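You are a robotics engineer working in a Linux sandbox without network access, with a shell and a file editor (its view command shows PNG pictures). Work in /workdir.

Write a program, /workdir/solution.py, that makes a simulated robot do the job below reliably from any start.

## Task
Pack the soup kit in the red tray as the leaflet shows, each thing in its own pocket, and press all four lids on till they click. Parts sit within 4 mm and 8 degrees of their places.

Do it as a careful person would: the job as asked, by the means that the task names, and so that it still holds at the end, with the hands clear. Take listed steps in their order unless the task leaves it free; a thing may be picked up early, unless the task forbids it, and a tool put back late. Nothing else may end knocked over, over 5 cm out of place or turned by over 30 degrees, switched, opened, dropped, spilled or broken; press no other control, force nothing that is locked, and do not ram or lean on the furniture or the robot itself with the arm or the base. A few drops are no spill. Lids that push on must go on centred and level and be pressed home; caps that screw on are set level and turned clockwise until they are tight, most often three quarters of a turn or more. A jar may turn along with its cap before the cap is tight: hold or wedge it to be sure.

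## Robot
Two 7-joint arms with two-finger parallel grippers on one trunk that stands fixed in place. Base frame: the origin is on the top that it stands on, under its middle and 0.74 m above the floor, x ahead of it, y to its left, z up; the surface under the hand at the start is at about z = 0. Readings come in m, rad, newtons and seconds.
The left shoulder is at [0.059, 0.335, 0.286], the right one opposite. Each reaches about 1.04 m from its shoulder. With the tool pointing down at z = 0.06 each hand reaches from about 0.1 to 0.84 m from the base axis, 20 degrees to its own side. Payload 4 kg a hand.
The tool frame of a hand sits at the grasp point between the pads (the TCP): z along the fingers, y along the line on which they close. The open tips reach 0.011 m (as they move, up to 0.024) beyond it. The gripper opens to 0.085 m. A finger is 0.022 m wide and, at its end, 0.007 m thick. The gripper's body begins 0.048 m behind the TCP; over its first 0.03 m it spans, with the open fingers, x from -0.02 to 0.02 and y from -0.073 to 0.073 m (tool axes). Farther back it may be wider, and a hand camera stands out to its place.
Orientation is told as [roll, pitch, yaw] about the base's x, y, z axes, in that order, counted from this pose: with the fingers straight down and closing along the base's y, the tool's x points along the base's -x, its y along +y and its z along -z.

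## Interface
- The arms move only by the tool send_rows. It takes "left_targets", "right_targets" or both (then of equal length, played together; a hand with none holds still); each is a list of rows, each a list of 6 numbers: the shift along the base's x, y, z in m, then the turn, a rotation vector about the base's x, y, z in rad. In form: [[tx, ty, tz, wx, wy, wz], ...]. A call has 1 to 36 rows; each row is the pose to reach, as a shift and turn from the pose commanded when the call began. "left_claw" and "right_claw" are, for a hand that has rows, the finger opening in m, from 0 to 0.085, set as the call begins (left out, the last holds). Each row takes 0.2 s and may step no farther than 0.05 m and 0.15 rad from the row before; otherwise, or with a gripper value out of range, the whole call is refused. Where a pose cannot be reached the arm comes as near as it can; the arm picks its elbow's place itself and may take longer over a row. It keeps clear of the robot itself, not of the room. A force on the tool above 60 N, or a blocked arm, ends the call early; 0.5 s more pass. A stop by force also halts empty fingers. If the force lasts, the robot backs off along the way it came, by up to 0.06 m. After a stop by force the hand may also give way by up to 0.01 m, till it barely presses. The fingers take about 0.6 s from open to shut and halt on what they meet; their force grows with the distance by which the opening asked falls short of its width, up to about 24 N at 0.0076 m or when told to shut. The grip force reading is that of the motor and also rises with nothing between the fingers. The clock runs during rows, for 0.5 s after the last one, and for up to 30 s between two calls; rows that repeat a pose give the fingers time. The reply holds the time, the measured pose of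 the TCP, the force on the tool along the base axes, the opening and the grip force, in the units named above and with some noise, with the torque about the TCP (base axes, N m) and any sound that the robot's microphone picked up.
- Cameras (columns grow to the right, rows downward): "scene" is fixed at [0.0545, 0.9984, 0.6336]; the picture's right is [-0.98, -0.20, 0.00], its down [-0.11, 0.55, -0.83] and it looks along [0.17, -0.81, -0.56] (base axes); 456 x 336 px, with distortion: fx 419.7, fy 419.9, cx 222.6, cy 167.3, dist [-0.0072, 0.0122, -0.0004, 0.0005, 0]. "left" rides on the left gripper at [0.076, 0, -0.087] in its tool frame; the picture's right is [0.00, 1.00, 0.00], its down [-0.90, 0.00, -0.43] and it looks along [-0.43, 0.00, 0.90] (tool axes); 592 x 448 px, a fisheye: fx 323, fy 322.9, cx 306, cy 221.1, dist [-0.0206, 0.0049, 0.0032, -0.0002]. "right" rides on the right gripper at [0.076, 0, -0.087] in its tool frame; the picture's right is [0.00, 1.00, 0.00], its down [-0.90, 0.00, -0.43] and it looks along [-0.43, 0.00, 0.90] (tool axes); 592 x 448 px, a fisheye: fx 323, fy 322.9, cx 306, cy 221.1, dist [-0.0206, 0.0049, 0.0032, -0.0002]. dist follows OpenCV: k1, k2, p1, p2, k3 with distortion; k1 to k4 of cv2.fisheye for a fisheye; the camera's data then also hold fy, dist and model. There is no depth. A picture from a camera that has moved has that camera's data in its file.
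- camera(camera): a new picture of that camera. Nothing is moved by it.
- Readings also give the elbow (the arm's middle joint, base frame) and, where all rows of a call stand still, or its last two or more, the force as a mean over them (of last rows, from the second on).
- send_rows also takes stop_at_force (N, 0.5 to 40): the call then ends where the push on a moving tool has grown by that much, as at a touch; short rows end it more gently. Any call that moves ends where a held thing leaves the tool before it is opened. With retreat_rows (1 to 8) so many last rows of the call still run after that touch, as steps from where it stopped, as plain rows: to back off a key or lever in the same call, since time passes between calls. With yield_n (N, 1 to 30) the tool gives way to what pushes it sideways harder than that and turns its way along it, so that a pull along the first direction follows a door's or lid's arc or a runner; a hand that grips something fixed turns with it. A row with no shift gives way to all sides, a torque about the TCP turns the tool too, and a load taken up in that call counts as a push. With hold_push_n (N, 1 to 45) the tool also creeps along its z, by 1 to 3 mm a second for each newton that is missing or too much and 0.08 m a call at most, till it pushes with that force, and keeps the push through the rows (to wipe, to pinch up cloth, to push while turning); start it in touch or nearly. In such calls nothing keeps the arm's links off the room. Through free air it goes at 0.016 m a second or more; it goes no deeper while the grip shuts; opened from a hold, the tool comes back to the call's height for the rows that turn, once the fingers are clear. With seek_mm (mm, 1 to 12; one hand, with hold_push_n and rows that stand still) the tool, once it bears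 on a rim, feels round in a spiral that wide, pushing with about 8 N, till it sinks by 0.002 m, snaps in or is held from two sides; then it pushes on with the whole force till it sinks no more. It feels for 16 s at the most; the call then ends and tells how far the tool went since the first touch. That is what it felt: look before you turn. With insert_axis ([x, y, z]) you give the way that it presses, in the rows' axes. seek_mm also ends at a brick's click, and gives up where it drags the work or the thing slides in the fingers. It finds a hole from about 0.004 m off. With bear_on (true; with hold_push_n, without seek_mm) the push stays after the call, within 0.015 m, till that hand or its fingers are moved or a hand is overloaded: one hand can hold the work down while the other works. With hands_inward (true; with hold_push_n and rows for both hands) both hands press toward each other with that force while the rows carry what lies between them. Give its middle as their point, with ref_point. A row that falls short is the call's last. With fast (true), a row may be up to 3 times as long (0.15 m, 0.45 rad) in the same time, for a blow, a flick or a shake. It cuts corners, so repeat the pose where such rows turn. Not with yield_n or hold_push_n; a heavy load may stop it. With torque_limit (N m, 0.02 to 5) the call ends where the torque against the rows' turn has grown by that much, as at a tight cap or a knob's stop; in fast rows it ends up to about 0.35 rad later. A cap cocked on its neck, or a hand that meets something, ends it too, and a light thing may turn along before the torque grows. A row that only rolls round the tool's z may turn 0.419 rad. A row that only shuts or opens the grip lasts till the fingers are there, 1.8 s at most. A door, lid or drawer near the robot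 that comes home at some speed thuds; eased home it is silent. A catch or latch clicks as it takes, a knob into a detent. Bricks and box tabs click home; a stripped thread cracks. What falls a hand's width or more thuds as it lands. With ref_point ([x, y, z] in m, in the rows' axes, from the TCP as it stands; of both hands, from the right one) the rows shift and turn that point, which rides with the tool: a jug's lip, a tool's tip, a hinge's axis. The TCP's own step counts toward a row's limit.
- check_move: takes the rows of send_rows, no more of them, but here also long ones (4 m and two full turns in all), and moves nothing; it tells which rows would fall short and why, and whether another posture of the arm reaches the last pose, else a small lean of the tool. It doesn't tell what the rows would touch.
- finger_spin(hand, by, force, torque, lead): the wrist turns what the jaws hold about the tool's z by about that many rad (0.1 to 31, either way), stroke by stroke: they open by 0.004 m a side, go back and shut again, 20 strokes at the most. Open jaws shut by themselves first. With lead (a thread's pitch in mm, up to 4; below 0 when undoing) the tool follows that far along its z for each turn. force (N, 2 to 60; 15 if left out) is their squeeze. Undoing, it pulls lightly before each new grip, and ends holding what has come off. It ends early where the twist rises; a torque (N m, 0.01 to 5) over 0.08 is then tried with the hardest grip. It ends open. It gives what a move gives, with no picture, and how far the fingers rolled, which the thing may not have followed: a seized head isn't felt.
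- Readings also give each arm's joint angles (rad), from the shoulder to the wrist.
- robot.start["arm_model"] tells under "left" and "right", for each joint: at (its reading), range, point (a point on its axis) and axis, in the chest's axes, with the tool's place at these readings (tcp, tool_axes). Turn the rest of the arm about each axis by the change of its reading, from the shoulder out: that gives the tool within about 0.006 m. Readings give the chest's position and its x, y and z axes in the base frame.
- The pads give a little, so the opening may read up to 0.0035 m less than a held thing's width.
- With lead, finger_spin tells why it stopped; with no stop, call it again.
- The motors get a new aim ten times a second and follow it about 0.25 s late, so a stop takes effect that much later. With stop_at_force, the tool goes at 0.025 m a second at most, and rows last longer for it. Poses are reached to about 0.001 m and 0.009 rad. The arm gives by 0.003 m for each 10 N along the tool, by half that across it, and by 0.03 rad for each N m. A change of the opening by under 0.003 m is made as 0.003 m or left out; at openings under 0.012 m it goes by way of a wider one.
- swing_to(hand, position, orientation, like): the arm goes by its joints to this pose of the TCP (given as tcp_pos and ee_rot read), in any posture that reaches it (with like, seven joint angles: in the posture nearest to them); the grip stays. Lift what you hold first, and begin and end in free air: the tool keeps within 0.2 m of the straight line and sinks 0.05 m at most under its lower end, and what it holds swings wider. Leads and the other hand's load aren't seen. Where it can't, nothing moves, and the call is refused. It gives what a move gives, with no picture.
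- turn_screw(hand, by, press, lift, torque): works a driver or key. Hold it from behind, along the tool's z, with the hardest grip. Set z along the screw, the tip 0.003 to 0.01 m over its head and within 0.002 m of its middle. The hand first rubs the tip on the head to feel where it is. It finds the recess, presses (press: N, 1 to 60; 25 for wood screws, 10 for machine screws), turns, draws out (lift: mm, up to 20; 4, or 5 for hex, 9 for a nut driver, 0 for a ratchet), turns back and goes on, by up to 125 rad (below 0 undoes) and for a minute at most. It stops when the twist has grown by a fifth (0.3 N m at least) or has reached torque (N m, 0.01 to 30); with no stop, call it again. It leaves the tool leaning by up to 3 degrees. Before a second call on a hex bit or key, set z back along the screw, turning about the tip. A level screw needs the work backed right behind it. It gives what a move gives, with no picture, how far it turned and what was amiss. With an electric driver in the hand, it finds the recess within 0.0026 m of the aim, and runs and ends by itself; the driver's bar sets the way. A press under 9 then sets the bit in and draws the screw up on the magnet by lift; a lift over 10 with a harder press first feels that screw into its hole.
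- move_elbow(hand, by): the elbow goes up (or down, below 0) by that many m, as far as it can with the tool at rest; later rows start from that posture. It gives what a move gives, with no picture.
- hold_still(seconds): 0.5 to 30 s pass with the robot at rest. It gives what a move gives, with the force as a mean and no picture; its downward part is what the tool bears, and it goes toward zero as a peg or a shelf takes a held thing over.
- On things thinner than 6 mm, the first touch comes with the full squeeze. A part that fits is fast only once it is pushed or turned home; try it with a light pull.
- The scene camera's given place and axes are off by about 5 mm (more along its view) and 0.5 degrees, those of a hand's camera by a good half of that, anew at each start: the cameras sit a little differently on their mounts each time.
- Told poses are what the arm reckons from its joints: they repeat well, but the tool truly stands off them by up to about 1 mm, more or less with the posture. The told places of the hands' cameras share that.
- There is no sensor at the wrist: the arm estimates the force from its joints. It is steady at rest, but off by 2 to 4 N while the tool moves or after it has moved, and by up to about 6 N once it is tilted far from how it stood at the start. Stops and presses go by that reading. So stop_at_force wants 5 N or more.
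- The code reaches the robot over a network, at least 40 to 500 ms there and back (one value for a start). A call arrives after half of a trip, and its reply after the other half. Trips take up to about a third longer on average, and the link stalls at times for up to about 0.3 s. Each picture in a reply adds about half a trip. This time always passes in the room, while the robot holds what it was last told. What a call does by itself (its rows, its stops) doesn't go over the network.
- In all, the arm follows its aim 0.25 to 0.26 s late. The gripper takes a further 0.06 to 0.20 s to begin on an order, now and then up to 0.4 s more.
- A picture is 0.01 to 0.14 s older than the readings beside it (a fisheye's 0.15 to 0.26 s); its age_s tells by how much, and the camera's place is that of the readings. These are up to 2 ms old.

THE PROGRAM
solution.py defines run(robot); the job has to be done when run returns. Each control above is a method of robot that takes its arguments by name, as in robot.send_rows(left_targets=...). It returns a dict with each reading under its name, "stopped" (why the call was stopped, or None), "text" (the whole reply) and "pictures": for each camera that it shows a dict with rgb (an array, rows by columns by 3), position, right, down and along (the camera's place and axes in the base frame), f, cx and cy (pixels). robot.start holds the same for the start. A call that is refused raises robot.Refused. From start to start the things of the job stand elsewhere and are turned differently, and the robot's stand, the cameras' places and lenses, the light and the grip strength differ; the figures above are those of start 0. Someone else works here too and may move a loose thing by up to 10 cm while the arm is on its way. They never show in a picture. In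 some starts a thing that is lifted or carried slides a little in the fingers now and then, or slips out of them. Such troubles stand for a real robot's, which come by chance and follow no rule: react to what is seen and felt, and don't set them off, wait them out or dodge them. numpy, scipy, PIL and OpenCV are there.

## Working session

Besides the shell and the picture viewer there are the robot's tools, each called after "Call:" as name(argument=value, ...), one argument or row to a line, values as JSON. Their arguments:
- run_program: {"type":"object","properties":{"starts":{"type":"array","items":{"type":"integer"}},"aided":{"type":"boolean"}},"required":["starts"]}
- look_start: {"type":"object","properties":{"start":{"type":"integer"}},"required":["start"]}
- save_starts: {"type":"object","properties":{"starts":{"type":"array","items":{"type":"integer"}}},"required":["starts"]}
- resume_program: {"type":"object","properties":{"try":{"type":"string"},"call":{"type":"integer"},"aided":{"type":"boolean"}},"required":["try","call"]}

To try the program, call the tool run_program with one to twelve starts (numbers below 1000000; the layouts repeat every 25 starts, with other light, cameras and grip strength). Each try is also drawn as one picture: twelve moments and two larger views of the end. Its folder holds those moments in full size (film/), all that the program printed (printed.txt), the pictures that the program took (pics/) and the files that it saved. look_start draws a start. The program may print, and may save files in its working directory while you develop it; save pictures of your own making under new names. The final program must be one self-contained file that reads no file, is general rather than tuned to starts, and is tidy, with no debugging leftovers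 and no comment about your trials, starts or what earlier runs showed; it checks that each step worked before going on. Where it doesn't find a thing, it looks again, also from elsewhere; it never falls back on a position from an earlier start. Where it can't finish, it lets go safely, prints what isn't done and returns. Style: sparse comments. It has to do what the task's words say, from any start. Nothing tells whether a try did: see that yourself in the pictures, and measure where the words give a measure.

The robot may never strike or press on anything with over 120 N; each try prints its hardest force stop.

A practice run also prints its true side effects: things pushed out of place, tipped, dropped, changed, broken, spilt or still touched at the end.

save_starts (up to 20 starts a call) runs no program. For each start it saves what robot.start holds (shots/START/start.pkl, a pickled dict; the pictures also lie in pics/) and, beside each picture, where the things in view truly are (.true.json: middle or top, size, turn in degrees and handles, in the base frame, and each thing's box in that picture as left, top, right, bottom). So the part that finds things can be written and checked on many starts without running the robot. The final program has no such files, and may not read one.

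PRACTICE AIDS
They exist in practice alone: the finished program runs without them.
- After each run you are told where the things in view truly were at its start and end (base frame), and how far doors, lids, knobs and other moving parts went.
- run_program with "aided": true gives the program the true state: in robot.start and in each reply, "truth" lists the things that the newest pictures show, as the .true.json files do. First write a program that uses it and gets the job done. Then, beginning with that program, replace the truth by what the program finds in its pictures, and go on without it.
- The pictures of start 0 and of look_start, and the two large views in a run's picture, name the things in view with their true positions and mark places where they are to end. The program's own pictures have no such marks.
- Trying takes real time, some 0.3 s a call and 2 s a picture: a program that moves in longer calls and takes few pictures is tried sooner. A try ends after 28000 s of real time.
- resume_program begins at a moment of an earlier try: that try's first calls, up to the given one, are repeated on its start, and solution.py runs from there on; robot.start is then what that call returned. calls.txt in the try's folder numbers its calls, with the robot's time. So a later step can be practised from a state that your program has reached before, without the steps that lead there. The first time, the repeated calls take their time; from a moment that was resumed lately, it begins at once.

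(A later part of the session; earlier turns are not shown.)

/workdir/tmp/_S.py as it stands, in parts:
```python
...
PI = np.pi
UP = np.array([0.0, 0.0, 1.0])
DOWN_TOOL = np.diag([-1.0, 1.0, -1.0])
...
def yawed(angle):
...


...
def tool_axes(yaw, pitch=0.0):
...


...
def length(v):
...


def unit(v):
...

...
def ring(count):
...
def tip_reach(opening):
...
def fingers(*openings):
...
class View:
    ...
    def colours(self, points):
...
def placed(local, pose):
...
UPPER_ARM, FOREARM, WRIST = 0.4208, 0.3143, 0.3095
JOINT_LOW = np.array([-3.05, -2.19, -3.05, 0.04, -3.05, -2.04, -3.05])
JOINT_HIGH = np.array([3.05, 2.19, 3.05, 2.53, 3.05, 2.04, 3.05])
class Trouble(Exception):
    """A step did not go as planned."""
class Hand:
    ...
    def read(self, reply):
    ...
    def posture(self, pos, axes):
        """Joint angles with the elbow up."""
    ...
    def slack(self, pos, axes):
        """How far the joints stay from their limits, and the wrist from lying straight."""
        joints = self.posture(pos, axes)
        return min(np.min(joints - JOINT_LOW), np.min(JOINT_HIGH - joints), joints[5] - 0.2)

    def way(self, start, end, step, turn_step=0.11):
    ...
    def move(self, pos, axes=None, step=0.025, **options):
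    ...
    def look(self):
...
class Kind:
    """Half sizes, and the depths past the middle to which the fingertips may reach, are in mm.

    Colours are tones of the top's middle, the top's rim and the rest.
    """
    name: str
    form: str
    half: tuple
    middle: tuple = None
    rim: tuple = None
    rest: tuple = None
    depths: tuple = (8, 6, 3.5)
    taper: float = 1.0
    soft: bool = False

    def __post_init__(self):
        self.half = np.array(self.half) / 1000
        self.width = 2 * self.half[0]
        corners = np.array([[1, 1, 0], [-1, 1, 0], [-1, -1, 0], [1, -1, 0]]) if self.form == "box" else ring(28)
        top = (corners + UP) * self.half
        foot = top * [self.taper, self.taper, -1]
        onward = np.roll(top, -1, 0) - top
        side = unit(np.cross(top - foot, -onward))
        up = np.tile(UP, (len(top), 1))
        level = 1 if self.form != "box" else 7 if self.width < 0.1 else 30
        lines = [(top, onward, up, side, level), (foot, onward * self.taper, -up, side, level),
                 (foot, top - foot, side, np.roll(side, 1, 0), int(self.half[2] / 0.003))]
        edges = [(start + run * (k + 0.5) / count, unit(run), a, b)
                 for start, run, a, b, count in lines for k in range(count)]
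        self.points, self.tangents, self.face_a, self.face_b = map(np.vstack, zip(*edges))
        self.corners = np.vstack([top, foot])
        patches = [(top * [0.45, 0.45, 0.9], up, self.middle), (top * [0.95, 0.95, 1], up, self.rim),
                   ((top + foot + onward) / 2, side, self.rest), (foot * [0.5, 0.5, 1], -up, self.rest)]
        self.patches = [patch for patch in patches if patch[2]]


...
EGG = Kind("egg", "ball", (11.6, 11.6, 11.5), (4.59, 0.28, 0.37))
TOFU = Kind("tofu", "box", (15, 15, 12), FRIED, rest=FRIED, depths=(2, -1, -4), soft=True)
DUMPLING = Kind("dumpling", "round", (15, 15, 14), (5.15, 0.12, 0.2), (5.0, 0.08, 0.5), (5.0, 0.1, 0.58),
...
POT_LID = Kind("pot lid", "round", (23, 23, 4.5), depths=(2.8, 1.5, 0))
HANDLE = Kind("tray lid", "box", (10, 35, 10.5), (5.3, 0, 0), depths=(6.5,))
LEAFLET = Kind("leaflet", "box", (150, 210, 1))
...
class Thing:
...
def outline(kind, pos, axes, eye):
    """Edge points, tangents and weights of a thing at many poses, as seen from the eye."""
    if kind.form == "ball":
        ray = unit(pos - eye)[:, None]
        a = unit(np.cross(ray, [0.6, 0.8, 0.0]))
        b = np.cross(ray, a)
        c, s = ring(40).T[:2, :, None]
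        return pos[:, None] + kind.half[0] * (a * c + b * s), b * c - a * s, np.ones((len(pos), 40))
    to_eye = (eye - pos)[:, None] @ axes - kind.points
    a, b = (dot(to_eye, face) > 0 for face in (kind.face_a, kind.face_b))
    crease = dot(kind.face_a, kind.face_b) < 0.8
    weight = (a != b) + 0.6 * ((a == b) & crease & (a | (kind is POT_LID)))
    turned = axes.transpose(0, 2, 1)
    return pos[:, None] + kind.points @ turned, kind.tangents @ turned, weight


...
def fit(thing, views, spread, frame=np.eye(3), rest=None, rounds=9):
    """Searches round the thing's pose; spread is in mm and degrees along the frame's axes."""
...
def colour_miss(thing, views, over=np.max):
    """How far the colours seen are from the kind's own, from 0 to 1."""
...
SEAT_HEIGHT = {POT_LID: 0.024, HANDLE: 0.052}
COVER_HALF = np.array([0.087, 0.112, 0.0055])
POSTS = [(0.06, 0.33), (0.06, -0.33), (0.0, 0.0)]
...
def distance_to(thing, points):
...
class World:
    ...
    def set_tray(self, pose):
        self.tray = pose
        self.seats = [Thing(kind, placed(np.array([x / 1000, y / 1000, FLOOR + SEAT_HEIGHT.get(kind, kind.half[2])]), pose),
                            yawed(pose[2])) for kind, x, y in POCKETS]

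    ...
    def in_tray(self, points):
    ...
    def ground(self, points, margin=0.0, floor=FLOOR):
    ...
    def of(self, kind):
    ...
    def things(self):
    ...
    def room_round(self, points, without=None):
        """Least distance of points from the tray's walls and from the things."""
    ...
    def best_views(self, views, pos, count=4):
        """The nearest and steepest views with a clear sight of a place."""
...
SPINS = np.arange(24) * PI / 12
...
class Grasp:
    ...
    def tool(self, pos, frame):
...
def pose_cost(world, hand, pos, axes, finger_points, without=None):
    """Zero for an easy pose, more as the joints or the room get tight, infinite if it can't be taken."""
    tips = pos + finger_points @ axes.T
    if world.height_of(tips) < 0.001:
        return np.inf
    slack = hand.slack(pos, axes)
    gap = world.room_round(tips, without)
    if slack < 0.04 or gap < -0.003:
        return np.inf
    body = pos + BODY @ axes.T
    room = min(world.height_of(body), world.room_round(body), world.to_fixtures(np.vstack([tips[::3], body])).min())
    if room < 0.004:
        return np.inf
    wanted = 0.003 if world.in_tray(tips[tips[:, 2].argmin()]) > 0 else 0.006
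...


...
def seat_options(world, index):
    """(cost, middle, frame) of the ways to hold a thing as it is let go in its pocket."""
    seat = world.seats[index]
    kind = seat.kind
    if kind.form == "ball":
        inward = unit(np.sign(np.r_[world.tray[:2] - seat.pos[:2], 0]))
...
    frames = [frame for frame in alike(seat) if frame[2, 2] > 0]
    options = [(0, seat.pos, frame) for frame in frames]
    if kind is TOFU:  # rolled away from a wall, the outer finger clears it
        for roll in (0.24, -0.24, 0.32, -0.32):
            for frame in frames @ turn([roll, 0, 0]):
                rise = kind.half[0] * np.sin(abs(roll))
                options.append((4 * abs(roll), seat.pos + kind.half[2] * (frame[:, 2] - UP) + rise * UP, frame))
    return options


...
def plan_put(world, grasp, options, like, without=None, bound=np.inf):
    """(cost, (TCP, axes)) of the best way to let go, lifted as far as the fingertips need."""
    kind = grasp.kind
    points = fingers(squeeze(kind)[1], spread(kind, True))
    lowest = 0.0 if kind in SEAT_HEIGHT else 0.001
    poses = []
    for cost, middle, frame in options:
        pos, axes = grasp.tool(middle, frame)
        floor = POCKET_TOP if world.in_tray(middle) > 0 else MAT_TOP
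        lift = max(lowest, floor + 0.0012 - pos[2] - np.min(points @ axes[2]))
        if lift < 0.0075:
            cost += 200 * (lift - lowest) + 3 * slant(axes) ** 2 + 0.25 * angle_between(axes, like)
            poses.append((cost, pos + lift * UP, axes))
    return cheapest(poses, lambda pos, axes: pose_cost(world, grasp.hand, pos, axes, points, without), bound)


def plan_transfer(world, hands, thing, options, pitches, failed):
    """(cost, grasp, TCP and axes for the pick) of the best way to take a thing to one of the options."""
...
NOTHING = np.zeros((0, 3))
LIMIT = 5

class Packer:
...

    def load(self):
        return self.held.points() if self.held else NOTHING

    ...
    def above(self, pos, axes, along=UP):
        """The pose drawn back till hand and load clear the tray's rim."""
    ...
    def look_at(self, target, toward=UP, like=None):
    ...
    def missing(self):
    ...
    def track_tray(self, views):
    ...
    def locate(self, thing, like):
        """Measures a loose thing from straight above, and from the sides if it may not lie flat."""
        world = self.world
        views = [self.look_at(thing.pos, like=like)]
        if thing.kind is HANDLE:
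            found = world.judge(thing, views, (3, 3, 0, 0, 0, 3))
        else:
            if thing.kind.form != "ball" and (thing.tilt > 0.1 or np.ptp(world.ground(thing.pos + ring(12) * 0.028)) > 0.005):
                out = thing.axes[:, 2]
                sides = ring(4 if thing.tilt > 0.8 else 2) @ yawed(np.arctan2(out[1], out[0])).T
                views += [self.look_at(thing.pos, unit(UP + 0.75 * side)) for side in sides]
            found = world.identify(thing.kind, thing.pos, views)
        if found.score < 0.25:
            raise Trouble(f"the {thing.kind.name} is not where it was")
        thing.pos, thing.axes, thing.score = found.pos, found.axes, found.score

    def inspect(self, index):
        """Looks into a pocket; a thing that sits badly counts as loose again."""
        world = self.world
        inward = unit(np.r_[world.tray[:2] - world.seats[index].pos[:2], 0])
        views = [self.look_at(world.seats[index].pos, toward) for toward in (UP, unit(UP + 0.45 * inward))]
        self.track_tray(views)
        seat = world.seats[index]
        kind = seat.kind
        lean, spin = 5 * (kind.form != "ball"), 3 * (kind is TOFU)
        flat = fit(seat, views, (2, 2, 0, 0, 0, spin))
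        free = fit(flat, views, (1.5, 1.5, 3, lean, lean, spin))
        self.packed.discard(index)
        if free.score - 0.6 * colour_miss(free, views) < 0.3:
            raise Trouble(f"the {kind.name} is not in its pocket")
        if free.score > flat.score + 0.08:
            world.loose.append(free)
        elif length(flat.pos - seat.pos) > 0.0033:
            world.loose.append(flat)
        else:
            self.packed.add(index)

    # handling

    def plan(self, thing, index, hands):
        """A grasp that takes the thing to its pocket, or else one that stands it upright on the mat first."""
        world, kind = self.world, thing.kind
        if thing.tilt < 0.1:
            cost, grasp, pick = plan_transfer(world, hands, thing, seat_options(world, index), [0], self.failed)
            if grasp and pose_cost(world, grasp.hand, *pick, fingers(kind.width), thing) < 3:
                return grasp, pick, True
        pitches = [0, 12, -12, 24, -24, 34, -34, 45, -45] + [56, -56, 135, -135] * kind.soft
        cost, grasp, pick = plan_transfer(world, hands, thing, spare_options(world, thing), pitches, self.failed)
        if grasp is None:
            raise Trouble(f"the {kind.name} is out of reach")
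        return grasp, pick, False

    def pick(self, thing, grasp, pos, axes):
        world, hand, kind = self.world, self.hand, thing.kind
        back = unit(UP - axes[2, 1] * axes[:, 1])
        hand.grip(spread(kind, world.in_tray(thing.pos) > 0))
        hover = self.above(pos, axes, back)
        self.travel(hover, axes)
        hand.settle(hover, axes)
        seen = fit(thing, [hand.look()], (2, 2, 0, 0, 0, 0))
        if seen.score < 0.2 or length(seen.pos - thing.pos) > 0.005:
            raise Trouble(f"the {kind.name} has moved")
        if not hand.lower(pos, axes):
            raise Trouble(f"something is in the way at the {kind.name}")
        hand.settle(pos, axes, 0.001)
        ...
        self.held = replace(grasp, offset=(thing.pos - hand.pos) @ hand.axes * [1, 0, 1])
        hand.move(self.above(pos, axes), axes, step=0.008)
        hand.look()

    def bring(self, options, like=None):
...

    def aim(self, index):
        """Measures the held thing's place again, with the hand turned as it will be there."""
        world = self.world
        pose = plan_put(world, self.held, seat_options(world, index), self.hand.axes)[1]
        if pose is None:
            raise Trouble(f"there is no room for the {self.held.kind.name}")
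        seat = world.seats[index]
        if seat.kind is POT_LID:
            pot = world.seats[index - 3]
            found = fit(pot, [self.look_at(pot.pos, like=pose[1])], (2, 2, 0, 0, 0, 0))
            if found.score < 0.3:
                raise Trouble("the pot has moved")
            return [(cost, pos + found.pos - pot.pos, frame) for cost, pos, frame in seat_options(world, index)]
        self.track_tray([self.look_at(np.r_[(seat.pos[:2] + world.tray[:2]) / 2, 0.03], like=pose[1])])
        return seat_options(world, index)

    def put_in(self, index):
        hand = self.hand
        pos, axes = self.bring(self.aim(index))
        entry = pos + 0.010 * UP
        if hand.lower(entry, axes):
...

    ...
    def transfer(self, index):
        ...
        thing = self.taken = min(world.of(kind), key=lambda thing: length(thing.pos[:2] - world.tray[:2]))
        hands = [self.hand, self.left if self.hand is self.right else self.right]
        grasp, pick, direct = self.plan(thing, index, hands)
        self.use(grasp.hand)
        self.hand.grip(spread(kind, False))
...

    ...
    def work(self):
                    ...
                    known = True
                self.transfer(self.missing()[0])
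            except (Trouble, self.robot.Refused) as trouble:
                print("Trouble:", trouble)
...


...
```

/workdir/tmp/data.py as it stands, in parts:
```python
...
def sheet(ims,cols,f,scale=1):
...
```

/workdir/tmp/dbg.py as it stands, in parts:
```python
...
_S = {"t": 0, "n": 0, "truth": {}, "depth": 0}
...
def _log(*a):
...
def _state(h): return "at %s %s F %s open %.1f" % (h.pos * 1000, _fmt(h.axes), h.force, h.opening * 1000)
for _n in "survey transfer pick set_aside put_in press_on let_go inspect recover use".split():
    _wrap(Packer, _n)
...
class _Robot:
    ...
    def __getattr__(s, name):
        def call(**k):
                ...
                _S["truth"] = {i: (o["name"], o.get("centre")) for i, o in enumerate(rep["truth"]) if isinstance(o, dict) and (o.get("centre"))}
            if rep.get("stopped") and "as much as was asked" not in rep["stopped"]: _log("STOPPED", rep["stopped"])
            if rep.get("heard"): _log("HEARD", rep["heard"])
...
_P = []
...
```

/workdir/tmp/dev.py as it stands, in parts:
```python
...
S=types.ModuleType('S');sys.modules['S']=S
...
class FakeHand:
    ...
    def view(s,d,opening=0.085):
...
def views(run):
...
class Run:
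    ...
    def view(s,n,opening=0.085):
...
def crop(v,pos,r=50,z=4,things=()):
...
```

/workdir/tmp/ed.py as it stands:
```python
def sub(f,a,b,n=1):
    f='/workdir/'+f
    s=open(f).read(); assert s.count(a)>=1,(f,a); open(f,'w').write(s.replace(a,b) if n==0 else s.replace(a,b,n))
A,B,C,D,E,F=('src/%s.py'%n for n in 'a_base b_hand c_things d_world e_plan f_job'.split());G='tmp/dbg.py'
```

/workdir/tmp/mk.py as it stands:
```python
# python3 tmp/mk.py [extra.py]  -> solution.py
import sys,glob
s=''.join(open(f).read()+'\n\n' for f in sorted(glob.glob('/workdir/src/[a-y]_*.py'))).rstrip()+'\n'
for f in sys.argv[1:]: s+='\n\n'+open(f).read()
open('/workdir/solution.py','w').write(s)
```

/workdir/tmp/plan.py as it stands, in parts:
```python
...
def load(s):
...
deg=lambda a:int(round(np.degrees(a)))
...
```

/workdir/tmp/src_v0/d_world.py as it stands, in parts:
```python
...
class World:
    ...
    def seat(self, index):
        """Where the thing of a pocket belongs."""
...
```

```bash
cd /workdir/tmp && cat > a.py <<'EOF'
from plan import *
import itertools
P,W=load(27);W.loose=[]
def explore(idx,packed,pitches=(0,)):
    W.packed=set(packed);seat=W.seats[idx];k=seat.kind
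    pts=S.fingers(k.width,k.width+.003);pts=pts[pts[:,2]>-0.016]
    near=[t for t in W.things() if S.length(t.pos-seat.pos)<.065]
    res={}
    sh=np.vstack([[0,0,0]]+[S.ring(8)*r for r in (.0015,.003,.0045)]);shr=np.r_[0,np.repeat([1.5,3,4.5],8)]
    for yaw,side,pitch,tipz in itertools.product(np.radians(np.arange(0,180,7.5)),(-6,-4,-2,0,2,4,6),pitches,(22.2,26,29,32,35)):
        ax=S.tool_axes(yaw,np.radians(pitch));off=np.array([side/1e3,0,S.tip_reach(k.width)-.005])
        p=(pts-off)@ax.T;z=tipz/1e3-p[:,2].min();p=p+np.r_[seat.pos[:2],z]
        q=p[None]+sh[:,None]
        wall=np.maximum(W.in_tray(q)-S.WALL,q[...,2]-S.RIM).min(1)
        th=np.min([S.distance_to(t,q).min(1) for t in near],0)
        g=np.minimum(wall+.0005,th)
        for r in (0,1.5,3,4.5):
            j=np.argmax(np.where(shr==r,g,-1));key=(tipz,r)
            if key not in res or g[j]>res[key][0]: res[key]=(g[j],deg(yaw),side,pitch,(sh[j,:2]*1e3).round(0),z-seat.pos[2])
    for tipz in (22.2,26,29,32,35):
        print(k.name,'tip',tipz,' | '.join('%4.1f y%3d s%2d p%d %s d%.0f'%(res[tipz,r][0]*1e3,*res[tipz,r][1:5],res[tipz,r][5]*1e3) for r in (0,1.5,3,4.5)))
base=list(range(16))
print('lime first');explore(16,base);explore(17,base+[16],(0,12,-12))
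print('egg first');explore(17,base);explore(16,base+[17],(0,12,-12))
EOF
python3 a.py; python3 - <<'EOF'
import json
for l in open('/workdir/runs/028_start6/views.jsonl'):
    m=json.loads(l)
    if m['n'] in (899,916,919): print(m['n'],[(o['name'][:6],o['centre'][:2]) for o in m['truth'] if o['centre'][0]>.36 and o['centre'][1]<.26])
EOF
```

```text
lime first
lime tip 22.2  5.5 y 60 s 6 p0 [0. 0.] d1 |  6.2 y 60 s 6 p0 [2. 0.] d1 |  6.2 y 60 s 4 p0 [2. 2.] d1 |  6.6 y 68 s 6 p0 [4. 0.] d1
lime tip 26  5.5 y 60 s 6 p0 [0. 0.] d5 |  6.2 y 60 s 6 p0 [2. 0.] d5 |  6.2 y 60 s 4 p0 [2. 2.] d5 |  6.6 y 68 s 6 p0 [4. 0.] d5
lime tip 29  5.5 y 60 s 6 p0 [0. 0.] d8 |  6.2 y 60 s 6 p0 [2. 0.] d8 |  6.2 y 60 s 4 p0 [2. 2.] d8 |  6.6 y 68 s 6 p0 [4. 0.] d8
lime tip 32  5.5 y 60 s 6 p0 [0. 0.] d11 |  6.2 y 60 s 6 p0 [2. 0.] d11 |  6.2 y 60 s 4 p0 [2. 2.] d11 |  6.6 y 68 s 6 p0 [4. 0.] d11
lime tip 35  5.5 y 60 s 6 p0 [0. 0.] d14 |  6.2 y 60 s 6 p0 [2. 0.] d14 |  6.2 y 60 s 4 p0 [2. 2.] d14 |  6.6 y 68 s 6 p0 [4. 0.] d14
egg tip 22.2 -0.9 y142 s 4 p12 [0. 0.] d6 | -1.0 y142 s 2 p12 [-1.  1.] d5 | -0.5 y150 s 4 p0 [2. 2.] d3 | -0.9 y150 s 2 p0 [0. 4.] d3
egg tip 26 -0.8 y142 s 4 p12 [0. 0.] d10 | -0.7 y142 s 6 p12 [ 1. -1.] d10 | -0.5 y150 s 4 p0 [2. 2.] d6 | -0.7 y142 s 0 p12 [-3.  3.] d9
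egg tip 29 -0.8 y142 s 4 p12 [0. 0.] d13 | -0.5 y142 s 6 p12 [2. 0.] d13 | -0.4 y150 s 2 p12 [0. 3.] d12 | -0.5 y142 s 0 p12 [-3.  3.] d12
egg tip 32 -0.5 y142 s 6 p12 [0. 0.] d16 | -0.0 y142 s 4 p12 [-1.  1.] d16 |  0.0 y142 s 2 p12 [-2.  2.] d15 | -0.5 y142 s 0 p12 [-3.  3.] d15
egg tip 35  0.3 y142 s 6 p12 [0. 0.] d19 |  0.2 y142 s 4 p12 [-1.  1.] d19 |  0.1 y142 s 4 p12 [-2.  2.] d19 |  0.6 y142 s 2 p12 [-3.  3.] d18
egg first
egg tip 22.2  0.2 y142 s 6 p0 [0. 0.] d3 |  0.0 y142 s 4 p0 [-1.  1.] d3 |  1.1 y135 s 6 p0 [-3.  0.] d3 |  1.0 y135 s 4 p0 [-4.  0.] d3
egg tip 26  0.2 y142 s 6 p0 [0. 0.] d6 |  0.0 y142 s 4 p0 [-1.  1.] d6 |  1.1 y135 s 6 p0 [-3.  0.] d6 |  1.0 y135 s 4 p0 [-4.  0.] d6
egg tip 29  0.2 y142 s 6 p0 [0. 0.] d10 |  0.0 y142 s 4 p0 [-1.  1.] d10 |  1.1 y135 s 6 p0 [-3.  0.] d10 |  1.0 y135 s 4 p0 [-4.  0.] d10
egg tip 32  0.2 y142 s 6 p0 [0. 0.] d13 |  0.0 y142 s 4 p0 [-1.  1.] d13 |  1.1 y135 s 6 p0 [-3.  0.] d13 |  1.0 y135 s 4 p0 [-4.  0.] d13
egg tip 35  0.2 y142 s 6 p0 [0. 0.] d16 |  0.0 y142 s 4 p0 [-1.  1.] d16 |  1.1 y135 s 6 p0 [-3.  0.] d16 |  1.0 y135 s 4 p0 [-4.  0.] d16
lime tip 22.2 -0.6 y120 s 2 p-12 [0. 0.] d3 |  0.1 y 53 s 0 p12 [-1.  1.] d3 |  0.8 y 53 s 0 p12 [-2.  2.] d3 |  1.5 y 45 s 2 p12 [-3.  3.] d4
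lime tip 26 -0.6 y105 s-4 p12 [0. 0.] d6 |  0.2 y 53 s 0 p12 [-1.  1.] d7 |  1.3 y 53 s 0 p12 [-2.  2.] d7 |  1.5 y 45 s 2 p12 [-3.  3.] d8
lime tip 29  0.5 y112 s-2 p12 [0. 0.] d10 |  1.3 y 68 s 6 p-12 [-1.  1.] d9 |  1.8 y 60 s 4 p-12 [-2.  2.] d9 |  2.5 y 60 s 6 p-12 [-3.  3.] d9
lime tip 32  2.4 y 60 s 4 p-12 [0. 0.] d12 |  3.0 y 60 s 4 p-12 [-1.  1.] d12 |  3.5 y 60 s 6 p-12 [-2.  2.] d12 |  4.1 y 60 s 6 p-12 [-3.  3.] d12
lime tip 35  4.3 y 60 s 6 p-12 [0. 0.] d15 |  5.1 y 60 s 6 p-12 [-1.  1.] d15 |  5.1 y 60 s 4 p-12 [0. 3.] d15 |  5.3 y 60 s 4 p-12 [0. 4.] d15
899 [('black ', [0.366, 0.255]), ('black ', [0.366, 0.215]), ('black ', [0.363, 0.172]), ('dumpli', [0.371, 0.089]), ('dumpli', [0.371, 0.13]), ('small ', [0.415, 0.085]), ('white ', [0.431, 0.247]), ('yellow', [0.43, 0.189]), ('blue s', [0.431, 0.13]), ('pot li', [0.43, 0.189])]
916 [('black ', [0.366, 0.253]), ('black ', [0.366, 0.212]), ('black ', [0.362, 0.17]), ('dumpli', [0.37, 0.086]), ('dumpli', [0.37, 0.128]), ('small ', [0.41, 0.084]), ('braise', [0.446, 0.086]), ('white ', [0.432, 0.244]), ('yellow', [0.429, 0.186]), ('blue s', [0.427, 0.131]), ('pot li', [0.429, 0.186])]
919 [('black ', [0.366, 0.253]), ('black ', [0.366, 0.212]), ('black ', [0.362, 0.17]), ('dumpli', [0.37, 0.086]), ('dumpli', [0.37, 0.128]), ('small ', [0.41, 0.084]), ('braise', [0.446, 0.086]), ('white ', [0.432, 0.244]), ('yellow', [0.429, 0.186]), ('blue s', [0.427, 0.131]), ('pot li', [0.429, 0.186])]
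```

```bash
cd /workdir && python3 - <<'EOF'
import json,numpy as np
for s in (1,2,6,7):
    M=[json.loads(l) for l in open(f'/workdir/runs/028_start{s}/views.jsonl')]
    out=[]
    for i,m in enumerate(M[:-4]):
        if m['held'] and m['held'][0] in('white ball','black ball','lime','egg') and not M[i-1]['held'] and M[i+1]['held']:
            c=np.array(m['pos'])+np.array(m['axes'])@m['held'][1]
            j,o=min(enumerate(m['truth']),key=lambda e:np.linalg.norm(e[1]['centre']-c))
            c0=np.array(o['centre'])
            b=min((p for p in M[i-1]['truth'] if p['name']==o['name']),key=lambda p:np.linalg.norm((p['centre']-c0)[:2]))
            m2=M[i+2];cam=np.array(m2['pos'])+np.array(m2['axes'])@[.076,0,-.087]
            a=min((p for p in m2['truth'] if p['name']==o['name']),key=lambda p:np.linalg.norm((p['centre']-cam)[:2]))
            out.append('%s %d>%d>%d o%.1f'%(o['name'][:3],b['tilt'],o['tilt'],a['tilt'],m['opening']*1e3))
    print(s,' | '.join(out))
EOF
```

```text
1 whi 0>0>0 o27.2 | whi 0>2>0 o27.6 | whi 0>0>0 o27.6 | bla 0>1>0 o25.6 | bla 0>2>0 o27.9 | bla 0>1>0 o27.2 | sma 143>145>143 o25.3 | bra 142>136>107 o23.6
2 whi 0>3>0 o25.3 | whi 0>2>0 o28.3 | whi 0>2>0 o26.0 | bla 0>1>0 o27.6 | bla 0>2>0 o27.2 | bla 0>1>0 o27.2 | bla 0>0>0 o26.8
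6 whi 0>2>0 o26.9 | whi 0>0>0 o25.6 | whi 0>2>0 o28.5 | bla 0>1>0 o25.9 | bla 0>3>0 o27.2 | bla 0>1>0 o27.2 | sma 0>1>0 o25.6 | bra 45>47>45 o23.7
7 whi 0>1>0 o26.8 | whi 0>0>0 o27.2 | whi 0>2>0 o27.2 | bla 0>1>0 o26.8 | bla 0>2>0 o25.2 | bla 0>1>41 o27.2
```

```bash
cd /workdir/tmp && cat > a.py <<'EOF'
from dev import *
ims=[];data=[]
for s in (1,6,7):
    R=Run('/workdir/runs/028_start%d'%s)
    for n,m in R.meta.items():
        if n>830: break
        cam=np.array(m['pos'])+np.array(m['axes'])@S.CAMERA_AT
        for o in m['truth']:
            if o['name'].startswith('fried') and np.linalg.norm(cam-o['centre'])<.2 and o['centre'][2]<.03:
                data.append((s,n,R,o))
print(len(data))
items=[]
for s,n,R,o in data:
    v=R.view(n);t=S.Thing(S.TOFU,np.array(o['centre']),S.yawed(np.radians(o['yaw'])))
    if v.colours(t.pos+S.ring(8)*.02)[1].all(): items.append((v,t))
print(len(items))
for hx in (13.5,14,14.5,15):
    row=[]
    for top in (8,9,10,11,12):
        k=S.Kind('t','box',(hx,hx,top),S.FRIED)
        row.append(np.mean([S.fit(S.Thing(k,t.pos,t.axes),[v],(1,1,0,0,0,1),rounds=4).score for v,t in items[::2]]))
    print(hx,np.array(row))
sheet([crop(v,t.pos,50,3,[t]) for v,t in items[::len(items)//8][:8]],4,'v.png')
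EOF
python3 a.py
```

```text
118
59
13.5 [0.73 0.76 0.77 0.77 0.76]
14 [0.76 0.78 0.77 0.77 0.75]
14.5 [0.76 0.76 0.75 0.74 0.72]
15 [0.73 0.73 0.71 0.69 0.66]
```

View /workdir/tmp/v.png

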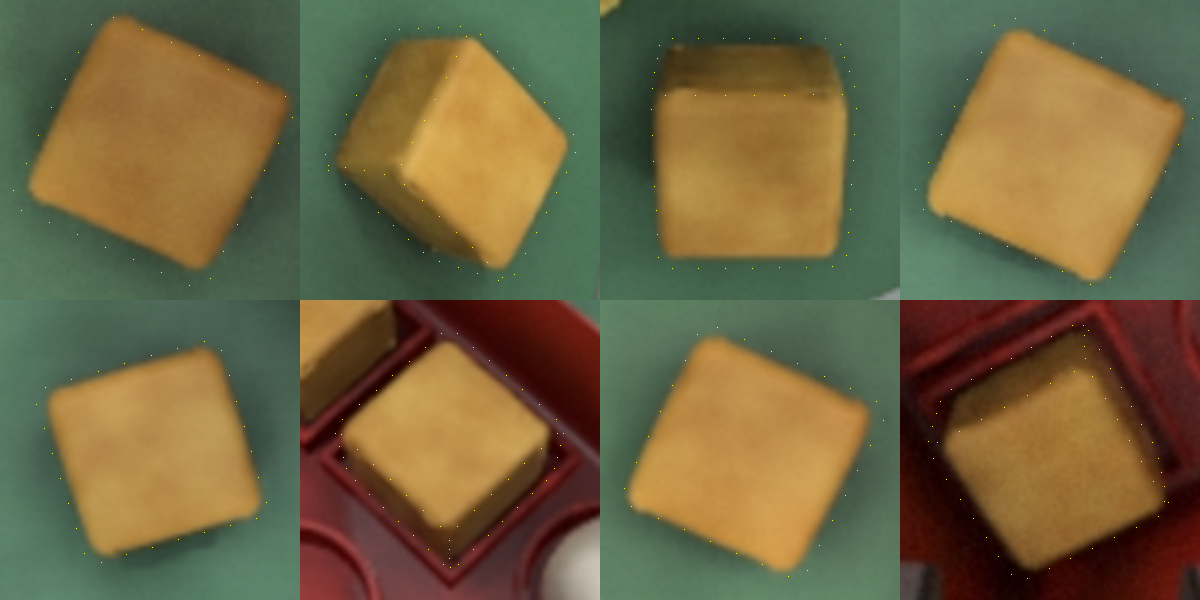

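```bash
cd /workdir/tmp && sed -i "s/startswith('fried')/startswith('dump')/; s/S.TOFU/S.DUMPLING/; s/n>830/n>860/; s/for hx in (13.5,14,14.5,15)/for hx,tp in ((14,.86),(14.5,.86),(15,.86),(15.5,.86),(14.5,.95),(15,.75))/; s/for top in (8,9,10,11,12)/for top in (10,11,12,13,14)/; s/S.Kind('t','box',(hx,hx,top),S.FRIED)/S.Kind('t','round',(hx,hx,top),S.FRIED,taper=tp)/; s/print(hx,/print(hx,tp,/" a.py && python3 a.py; cd ..; grep -h -A8 "pick <tofu\|pick <dump" runs/028_start[167]/log.txt | grep "grip 25\|grip 32" | awk '{print $4,$NF}' | tr '\n' ';'; grep -h "held \(fried\|dump\)" runs/028_start[167]/log.txt | cut -c12-90 | head -20
```

```text
84
50
14 0.86 [0.71 0.71 0.7  0.71 0.71]
14.5 0.86 [0.71 0.71 0.72 0.72 0.72]
15 0.86 [0.72 0.74 0.75 0.75 0.75]
15.5 0.86 [0.75 0.76 0.77 0.76 0.74]
14.5 0.95 [0.72 0.72 0.73 0.73 0.72]
15 0.75 [0.7  0.71 0.72 0.74 0.74]
32.0 31.5;25.0 26.0;32.0 31.9;25.0 26.4;32.0 31.9;25.0 26.0;32.0 32.5;25.0 26.0;32.0 31.7;25.0 25.9;32.0 31.7;25.0 25.9;32.0 32.0;25.0 25.9;32.0 31.7;25.0 25.9;32.0 32.0;25.0 26.0;32.0 31.6;25.0 26.0;    held fried tofu piece true offset in tool [-0.1  0.2 -0.3] open 26.0
    held fried tofu piece true offset in tool [-0.  -0.2  0.1] open 26.0
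    held fried tofu piece true offset in tool [ 0.  -0.3  0. ] open 26.4
    held fried tofu piece true offset in tool [-0.1 -0.6  0.1] open 26.4
    held dumpling true offset in tool [ 0.2 -0.2 -0.3] open 26.0
    held dumpling true offset in tool [ 0.4 -0.4 -0.1] open 26.0
    held dumpling true offset in tool [ 0.2 -0.3  0.4] open 26.0
    held dumpling true offset in tool [ 0.2  0.  -0.1] open 26.0
    held fried tofu piece true offset in tool [0.5 0.3 0.1] open 25.9
    held fried tofu piece true offset in tool [ 0.3 -0.3  0. ] open 25.9
    held fried tofu piece true offset in tool [ 0.4 -0.4 -0.4] open 25.9
    held fried tofu piece true offset in tool [0.  0.3 0.1] open 25.9
    held dumpling true offset in tool [-0.2  0.2 -0.3] open 25.9
    held dumpling true offset in tool [ 0.2 -0.4  0.1] open 25.9
    held dumpling true offset in tool [ 0.4 -0.1 -0.3] open 25.9
    held dumpling true offset in tool [ 0.1  0.1 -0.3] open 25.9
    held fried tofu piece true offset in tool [-0.5 -0.8 -0.2] open 26.0
    held fried tofu piece true offset in tool [ 0.4 -0.6 -0.3] open 26.0
    held fried tofu piece true offset in tool [-1.5 -0.6  0.2] open 26.0
    held fried tofu piece true offset in tool [-0.2 -0.7  0.1] open 25.6
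```

View /workdir/tmp/v.png

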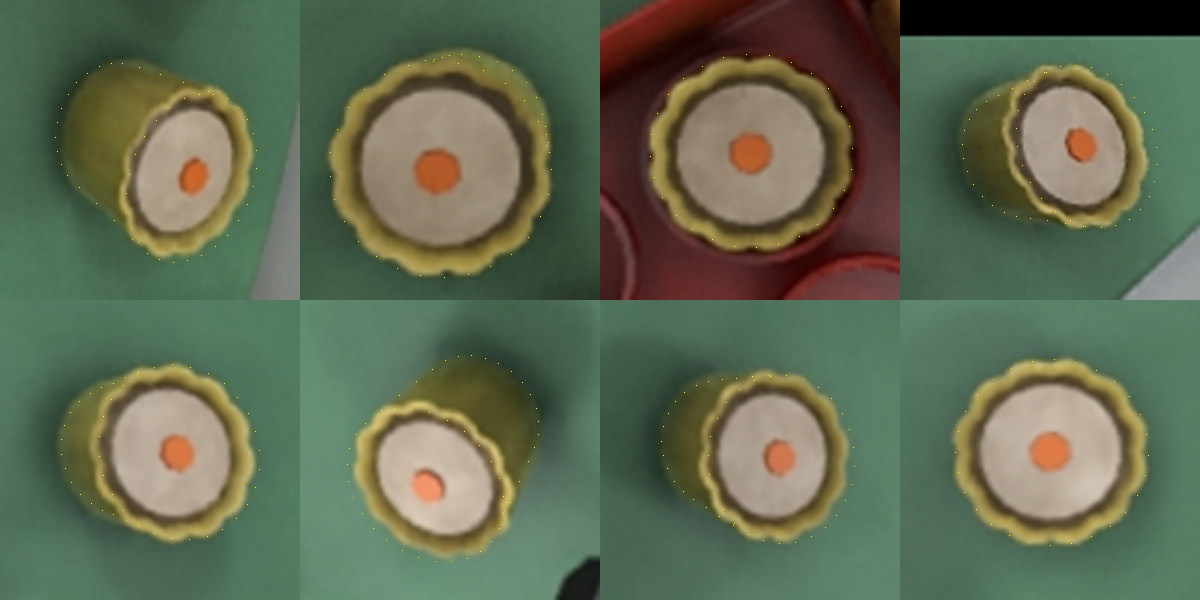

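```bash
cd /workdir/tmp && python3 - <<'EOF'
from ed import *
sub(C,'''    soft: bool = False
''','''    soft: bool = False
    inset: float = 0.0
''')
sub(C,'''        self.corners = np.vstack([top, foot])
''','''        self.corners = np.vstack([top, foot])
        self.visible = self.points * (1 - self.inset / 1000 / self.half)
''')
sub(C,'depths=(2, -1, -4), soft=True)','depths=(2, -1, -4), soft=True, inset=1.1)')
sub(C,'return pos[:, None] + kind.points @ turned','return pos[:, None] + kind.visible @ turned')
sub(C,'''    """Half sizes, and the depths past the middle to which the fingertips may reach, are in mm.
''','''    """Half sizes, the inset of rounded edges and the depths past the middle that the fingertips may reach are in mm.
''')
sub(C,'depths: tuple = (8, 6, 3.5)','depths: tuple = (5, 3.5)')
sub(C,'self.width = 2 * self.half[0]','self.width = 2 * self.half[1]')
sub(C,'(10, 35, 10.5)','(35, 10, 10.5)')
sub(D,'np.array([0.087, 0.112, 0.0055])','np.array([0.112, 0.087, 0.0055])')
sub(D,'''                            yawed(pose[2])) for''','''                            yawed(pose[2] + PI / 2)) for''')
EOF
cat > a.py <<'EOF'
from dev import *
import collections
KINDS={k.name:k for k in vars(S).values() if isinstance(k,S.Kind)}
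D=collections.defaultdict(list);ims={}
for s in (1,2,6,7):
    R=Run('/workdir/runs/028_start%d'%s)
    for n,m in R.meta.items():
        if not m['held']: continue
        k=KINDS[m['held'][0]];v=R.view(n);c=v.tcp+v.tool@m['held'][1];ax=v.tool@np.array(m['held'][2]).T
        t=S.Thing(k,c,ax);f=S.fit(t,[v],(0,0,3,0,0,0));g=S.fit(t,[v],(2,0.5,3,0,0,0),frame=v.tool)
        o=min(m['truth'],key=lambda o:np.linalg.norm(o['centre']-c));tr=(o['centre']-c)
        if np.linalg.norm(tr)>.01: tr=tr*np.nan
        far=S.fit(S.Thing(k,c+v.tool@[.04,0,.01],ax),[v],(0,0,3,0,0,0))
        D[k.name].append([(f.pos-c)[2]*1e3,tr[2]*1e3,f.score,S.colour_miss(f,[v]),*((g.pos-c)@v.tool*1e3),g.score,far.score])
        ims.setdefault(k.name,crop(v,c,90,2,[f]))
for k,a in D.items():
    a=np.array(a);print('%-11s'%k,len(a),'dz',a[:,0].min().round(1),a[:,0].mean().round(1),a[:,0].max().round(1),'true',np.nanmean(a[:,1]).round(1),'score',a[:,2].min().round(2),a[:,2].mean().round(2),'col',a[:,3].max().round(2),'free',a[:,4:7].mean(0),a[:,4:7].std(0),'far',a[:,8].max().round(2))
sheet(list(ims.values()),5,'v.png',.7)
EOF
python3 a.py
```

```text
white pot   9 dz -0.6 0.2 1.0 true 0.4 score 0.54 0.64 col 0.39 free [-2.58 -0.26  3.61] [0.81 0.38 1.4 ] far 0.25
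yellow pot  11 dz -0.7 0.2 1.4 true 0.2 score 0.73 0.78 col 0.52 free [-1.91  0.22  1.69] [0.46 0.34 0.72] far 0.25
blue pot    10 dz -1.2 0.2 0.9 true 0.1 score 0.69 0.74 col 0.66 free [-1.47 -0.22  1.58] [0.41 0.26 0.42] far 0.26
pot lid     28 dz -3.8 -0.2 3.1 true 0.3 score 0.37 0.65 col 0.0 free [-0.37  0.08  0.71] [1.03 0.41 1.48] far 0.19
white ball  29 dz -2.3 -1.2 0.3 true 0.1 score 0.49 0.69 col 0.33 free [0.04 0.18 1.22] [1.02 0.55 1.49] far 0.15
black ball  36 dz -3.3 -0.4 2.6 true 0.1 score 0.33 0.65 col 0.29 free [-0.65  0.11  1.3 ] [1.28 0.53 1.8 ] far 0.23
tofu        14 dz -1.6 -0.4 1.8 true -0.0 score 0.38 0.54 col 0.34 free [-1.34 -0.22  2.09] [1.4  0.7  2.67] far 0.09
dumpling    8 dz -1.6 -0.4 3.3 true 0.1 score 0.45 0.59 col 0.68 free [-3.43 -0.05  5.7 ] [0.56 0.36 0.83] far 0.23
lime        4 dz -1.6 -0.8 -0.0 true -0.2 score 0.73 0.79 col 0.26 free [ 0.75 -0.3  -0.27] [0.84 0.14 0.93] far 0.14
egg         4 dz 0.2 1.1 2.2 true 0.4 score 0.7 0.74 col 0.15 free [ 1.7  -0.12 -3.51] [0.36 0.46 0.47] far 0.02
```

View /workdir/tmp/v.png

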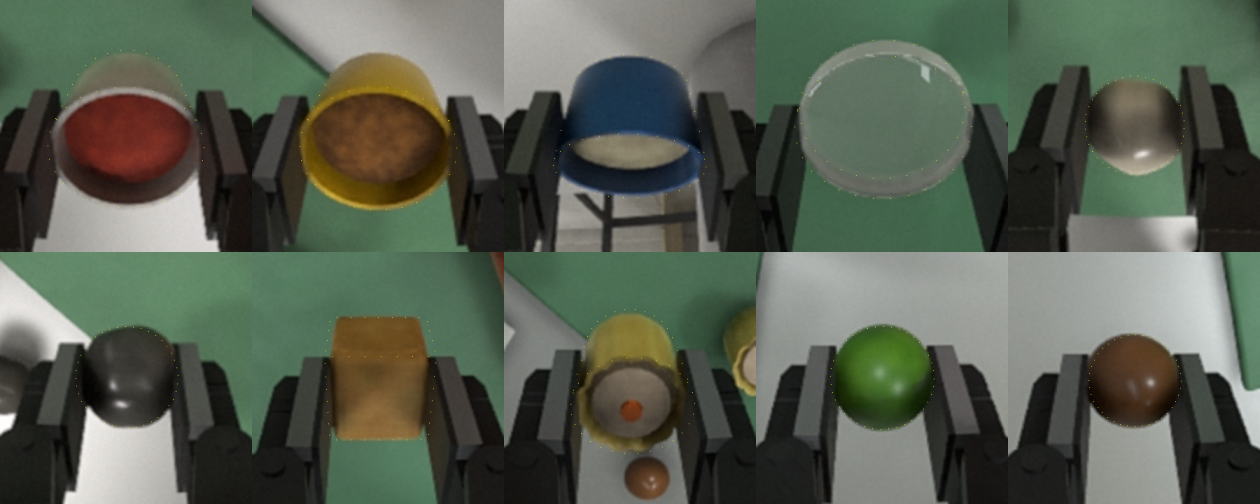

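```bash
cd /workdir/tmp && python3 - <<'EOF'
from ed import *
sub(B,'''        """How far the joints stay from their limits, and the wrist from lying straight."""
        joints = self.posture(pos, axes)
        return min(np.min(joints - JOINT_LOW), np.min(JOINT_HIGH - joints), joints[5] - 0.2)
''','''        """How far the joints stay from their limits, the wrist from lying straight and the arm from the other one."""
        joints = self.posture(pos, axes)
        reach, other = (pos - WRIST * axes[:, 2] - self.shoulder)[:2], self.shoulder[:2] * [0, -2]
        apart = length(other - reach * np.clip(other @ reach / (reach @ reach), 0, 1))
        return min(np.min(joints - JOINT_LOW), np.min(JOINT_HIGH - joints), joints[5] - 0.2, 4 * (apart - 0.105))
''')
sub(E,'''    gap = world.room_round(tips, without)
    if slack < 0.04 or gap < -0.003:
''','''    gap = world.room_round(tips, without)
    inside = world.in_tray(tips[tips[:, 2].argmin()]) > 0
    if slack < 0.04 or gap < (0.0003 if inside else -0.003):
''')
sub(E,'''    wanted = 0.003 if world.in_tray(tips[tips[:, 2].argmin()]) > 0 else 0.006
    return 6 * max(0.2 - slack, 0) + 800 * max(wanted - gap, 0) + 1200 * max(0.0005 - gap, 0) + 150 * max(0.025 - room, 0)
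''','''    wanted = 0.003 if inside else 0.006
    return 6 * max(0.2 - slack, 0) + 800 * max(wanted - gap, 0) + 1500 * max(0.001 - gap, 0) + 150 * max(0.025 - room, 0)
''')
sub(E,'''        return [(600 * shift, seat.pos + shift * inward, frame) for shift in (0, 0.001, 0.002) for frame in yawed(SPINS)]
''','''        # Where the fingers find no room beside it, a ball is let go just over its pocket.
        return [(600 * shift + 200 * rise, seat.pos + shift * inward + rise * UP, frame)
                for rise in (0, 0.026) for shift in (0, 0.001, 0.002) for frame in yawed(SPINS)]
''')
sub(E,'''        if lift < 0.0075:''','''        if lift < 0.006:''')
sub(F,'''            if thing.kind.form != "ball" and (thing.tilt > 0.1 or np.ptp(world.ground(thing.pos + ring(12) * 0.028)) > 0.005):
''','''            uneven = thing.tilt > 0.1 or np.ptp(world.ground(thing.pos + ring(12) * 0.028)) > 0.005
            if uneven and thing.kind.form != "ball" or world.in_tray(thing.pos) > 0:
''')
s=open('/workdir/'+F).read()
a=s.index('    def inspect(');b=s.index('    # handling')
s=s[:a]+'''    def inspect(self, index):
        world = self.world
        inward = unit(np.r_[world.tray[:2] - world.seats[index].pos[:2], 0])
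        views = [self.look_at(world.seats[index].pos, toward) for toward in (UP, unit(UP + 0.45 * inward))]
        self.track_tray(views)
        self.check_pocket(index, views, 0.0032)

    def inspect_all(self):
        world = self.world
        views = [self.look_at(placed(np.array([x, y, 0.03]), world.tray)) for x in (-0.035, 0.035) for y in (-0.05, 0.05)]
        self.track_tray(views)
        for index in sorted(self.packed)[3:]:
            self.check_pocket(index, world.best_views(views, world.seats[index].pos, 3), 0.004)

    def check_pocket(self, index, views, tolerance):
        """Counts the pocket as packed, or a thing that sits badly in it as loose again."""
        world, seat = self.world, self.world.seats[index]
        kind = seat.kind
        lean, spin = 5 * (kind.form != "ball"), 3 * (kind is TOFU)
        flat = fit(seat, views, (2, 2, 0, 0, 0, spin))
        free = fit(flat, views, (1.5, 1.5, 3, lean, lean, spin))
        off = length(flat.pos - seat.pos)
        self.packed.discard(index)
        if free.score - 0.6 * colour_miss(free, views) < 0.3:
            raise Trouble(f"the {kind.name} is not in its pocket")
        if free.score > flat.score + 0.1:
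            world.loose.append(free)
        elif off > 0.005 or off > tolerance and plan_transfer(world, self.hands(), flat, seat_options(world, index), [0], [])[1]:
            world.loose.append(flat)
        else:
            self.packed.add(index)

    def check_hold(self, view):
        hand, grasp = self.hand, self.held
        expected = Thing(grasp.kind, hand.pos + hand.axes @ grasp.offset, hand.axes @ grasp.axes.T)
        seen = fit(expected, [view], (0, 0, 3, 0, 0, 0))
        if seen.score < 0.28:
            raise Trouble(f"the {grasp.kind.name} is not where it was in the fingers")
        if length(seen.pos - expected.pos) > 0.0042:
            grasp.offset = (seen.pos - hand.pos) @ hand.axes
            raise Trouble(f"the {grasp.kind.name} has slid in the fingers")

'''+s[b:]
a=s.index('    def aim(');b=s.index('    def put_in')
s=s[:a]+'''    def aim(self, index):
        """Measures the held thing's place again, with the hand turned as it will be there."""
        world = self.world
        pose = plan_put(world, self.held, seat_options(world, index), self.hand.axes)[1]
        if pose is None:
            raise Trouble(f"there is no room for the {self.held.kind.name}")
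        seat = world.seats[index]
        target = seat.pos if seat.kind is POT_LID else np.r_[(seat.pos[:2] + world.tray[:2]) / 2, 0.03]
        view = self.look_at(target, like=pose[1])
        self.check_hold(view)
        if seat.kind is not POT_LID:
            self.track_tray([view])
            return seat_options(world, index)
        pot = world.seats[index - 3]
        found = fit(pot, [view], (2, 2, 0, 0, 0, 0))
        if found.score < 0.3:
            raise Trouble("the pot has moved")
        return [(cost, pos + found.pos - pot.pos, frame) for cost, pos, frame in seat_options(world, index)]

'''+s[b:]
open('/workdir/'+F,'w').write(s)
sub(F,'''        hand.move(self.above(pos, axes), axes, step=0.008)
        hand.look()
''','''        hand.move(self.above(pos, axes), axes, step=0.008)
''')
sub(F,'''        hands = [self.hand, self.left if self.hand is self.right else self.right]
        grasp, pick, direct = self.plan(thing, index, hands)
''','''        grasp, pick, direct = self.plan(thing, index, self.hands())
''')
sub(F,'''    def load(self):''','''    def hands(self):
        return [self.hand, self.left if self.hand is self.right else self.right]

    def load(self):''')
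sub(F,'''                self.transfer(self.missing()[0])
''','''                if len(self.missing()) == 1 and not self.world.of(HANDLE)[0].pos[2] > 0.05:
                    self.inspect_all()
                self.transfer(self.missing()[0])
''')
sub(F,'LIMIT = 5','LIMIT = 3')
sub(G,'''            if rep.get("stopped") and''','''            g = _P[0].held if _P else None
            if g and rep.get("truth") and name == "send_rows":
                n_ = g.hand.name; ax = Rotation.from_euler("xyz", rep[n_ + "_ee_rot"]).as_matrix() @ DOWN_TOOL
                c = np.array(rep[n_ + "_tcp_pos"]) + ax @ g.offset
                o = min(rep["truth"], key=lambda o: length(np.array(o["centre"]) - c)); d = (np.array(o["centre"]) - c) @ ax * 1000
                if length(d) < 20 and length(d - _S.get("slide", 0 * d)) > 2: _log("SLIDE", o["name"], d, "tilt", o["tilt"]); _S["slide"] = d
            if not g: _S.pop("slide", None)
            if rep.get("stopped") and''')
sub(G,'let_go inspect recover','let_go inspect inspect_all recover')
EOF
python3 plan.py v 7 | cut -c1-200 | tail -18; cd .. && python3 tmp/mk.py tmp/dbg.py
```

```text
Traceback (most recent call last):
  File "/workdir/tmp/plan.py", line 16, in <module>
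    P,W=load(s);print('start',s)
        ~~~~^^^
  File "/workdir/tmp/plan.py", line 9, in load
    d=pickle.load(open(f'/workdir/tmp/world{s}.pkl','rb'));P=S.Packer(Rob);W=S.World.__new__(S.World)
                  ~~~~^^^^^^^^^^^^^^^^^^^^^^^^^^^^^^^^^^^
FileNotFoundError: [Errno 2] No such file or directory: '/workdir/tmp/world7.pkl'
```

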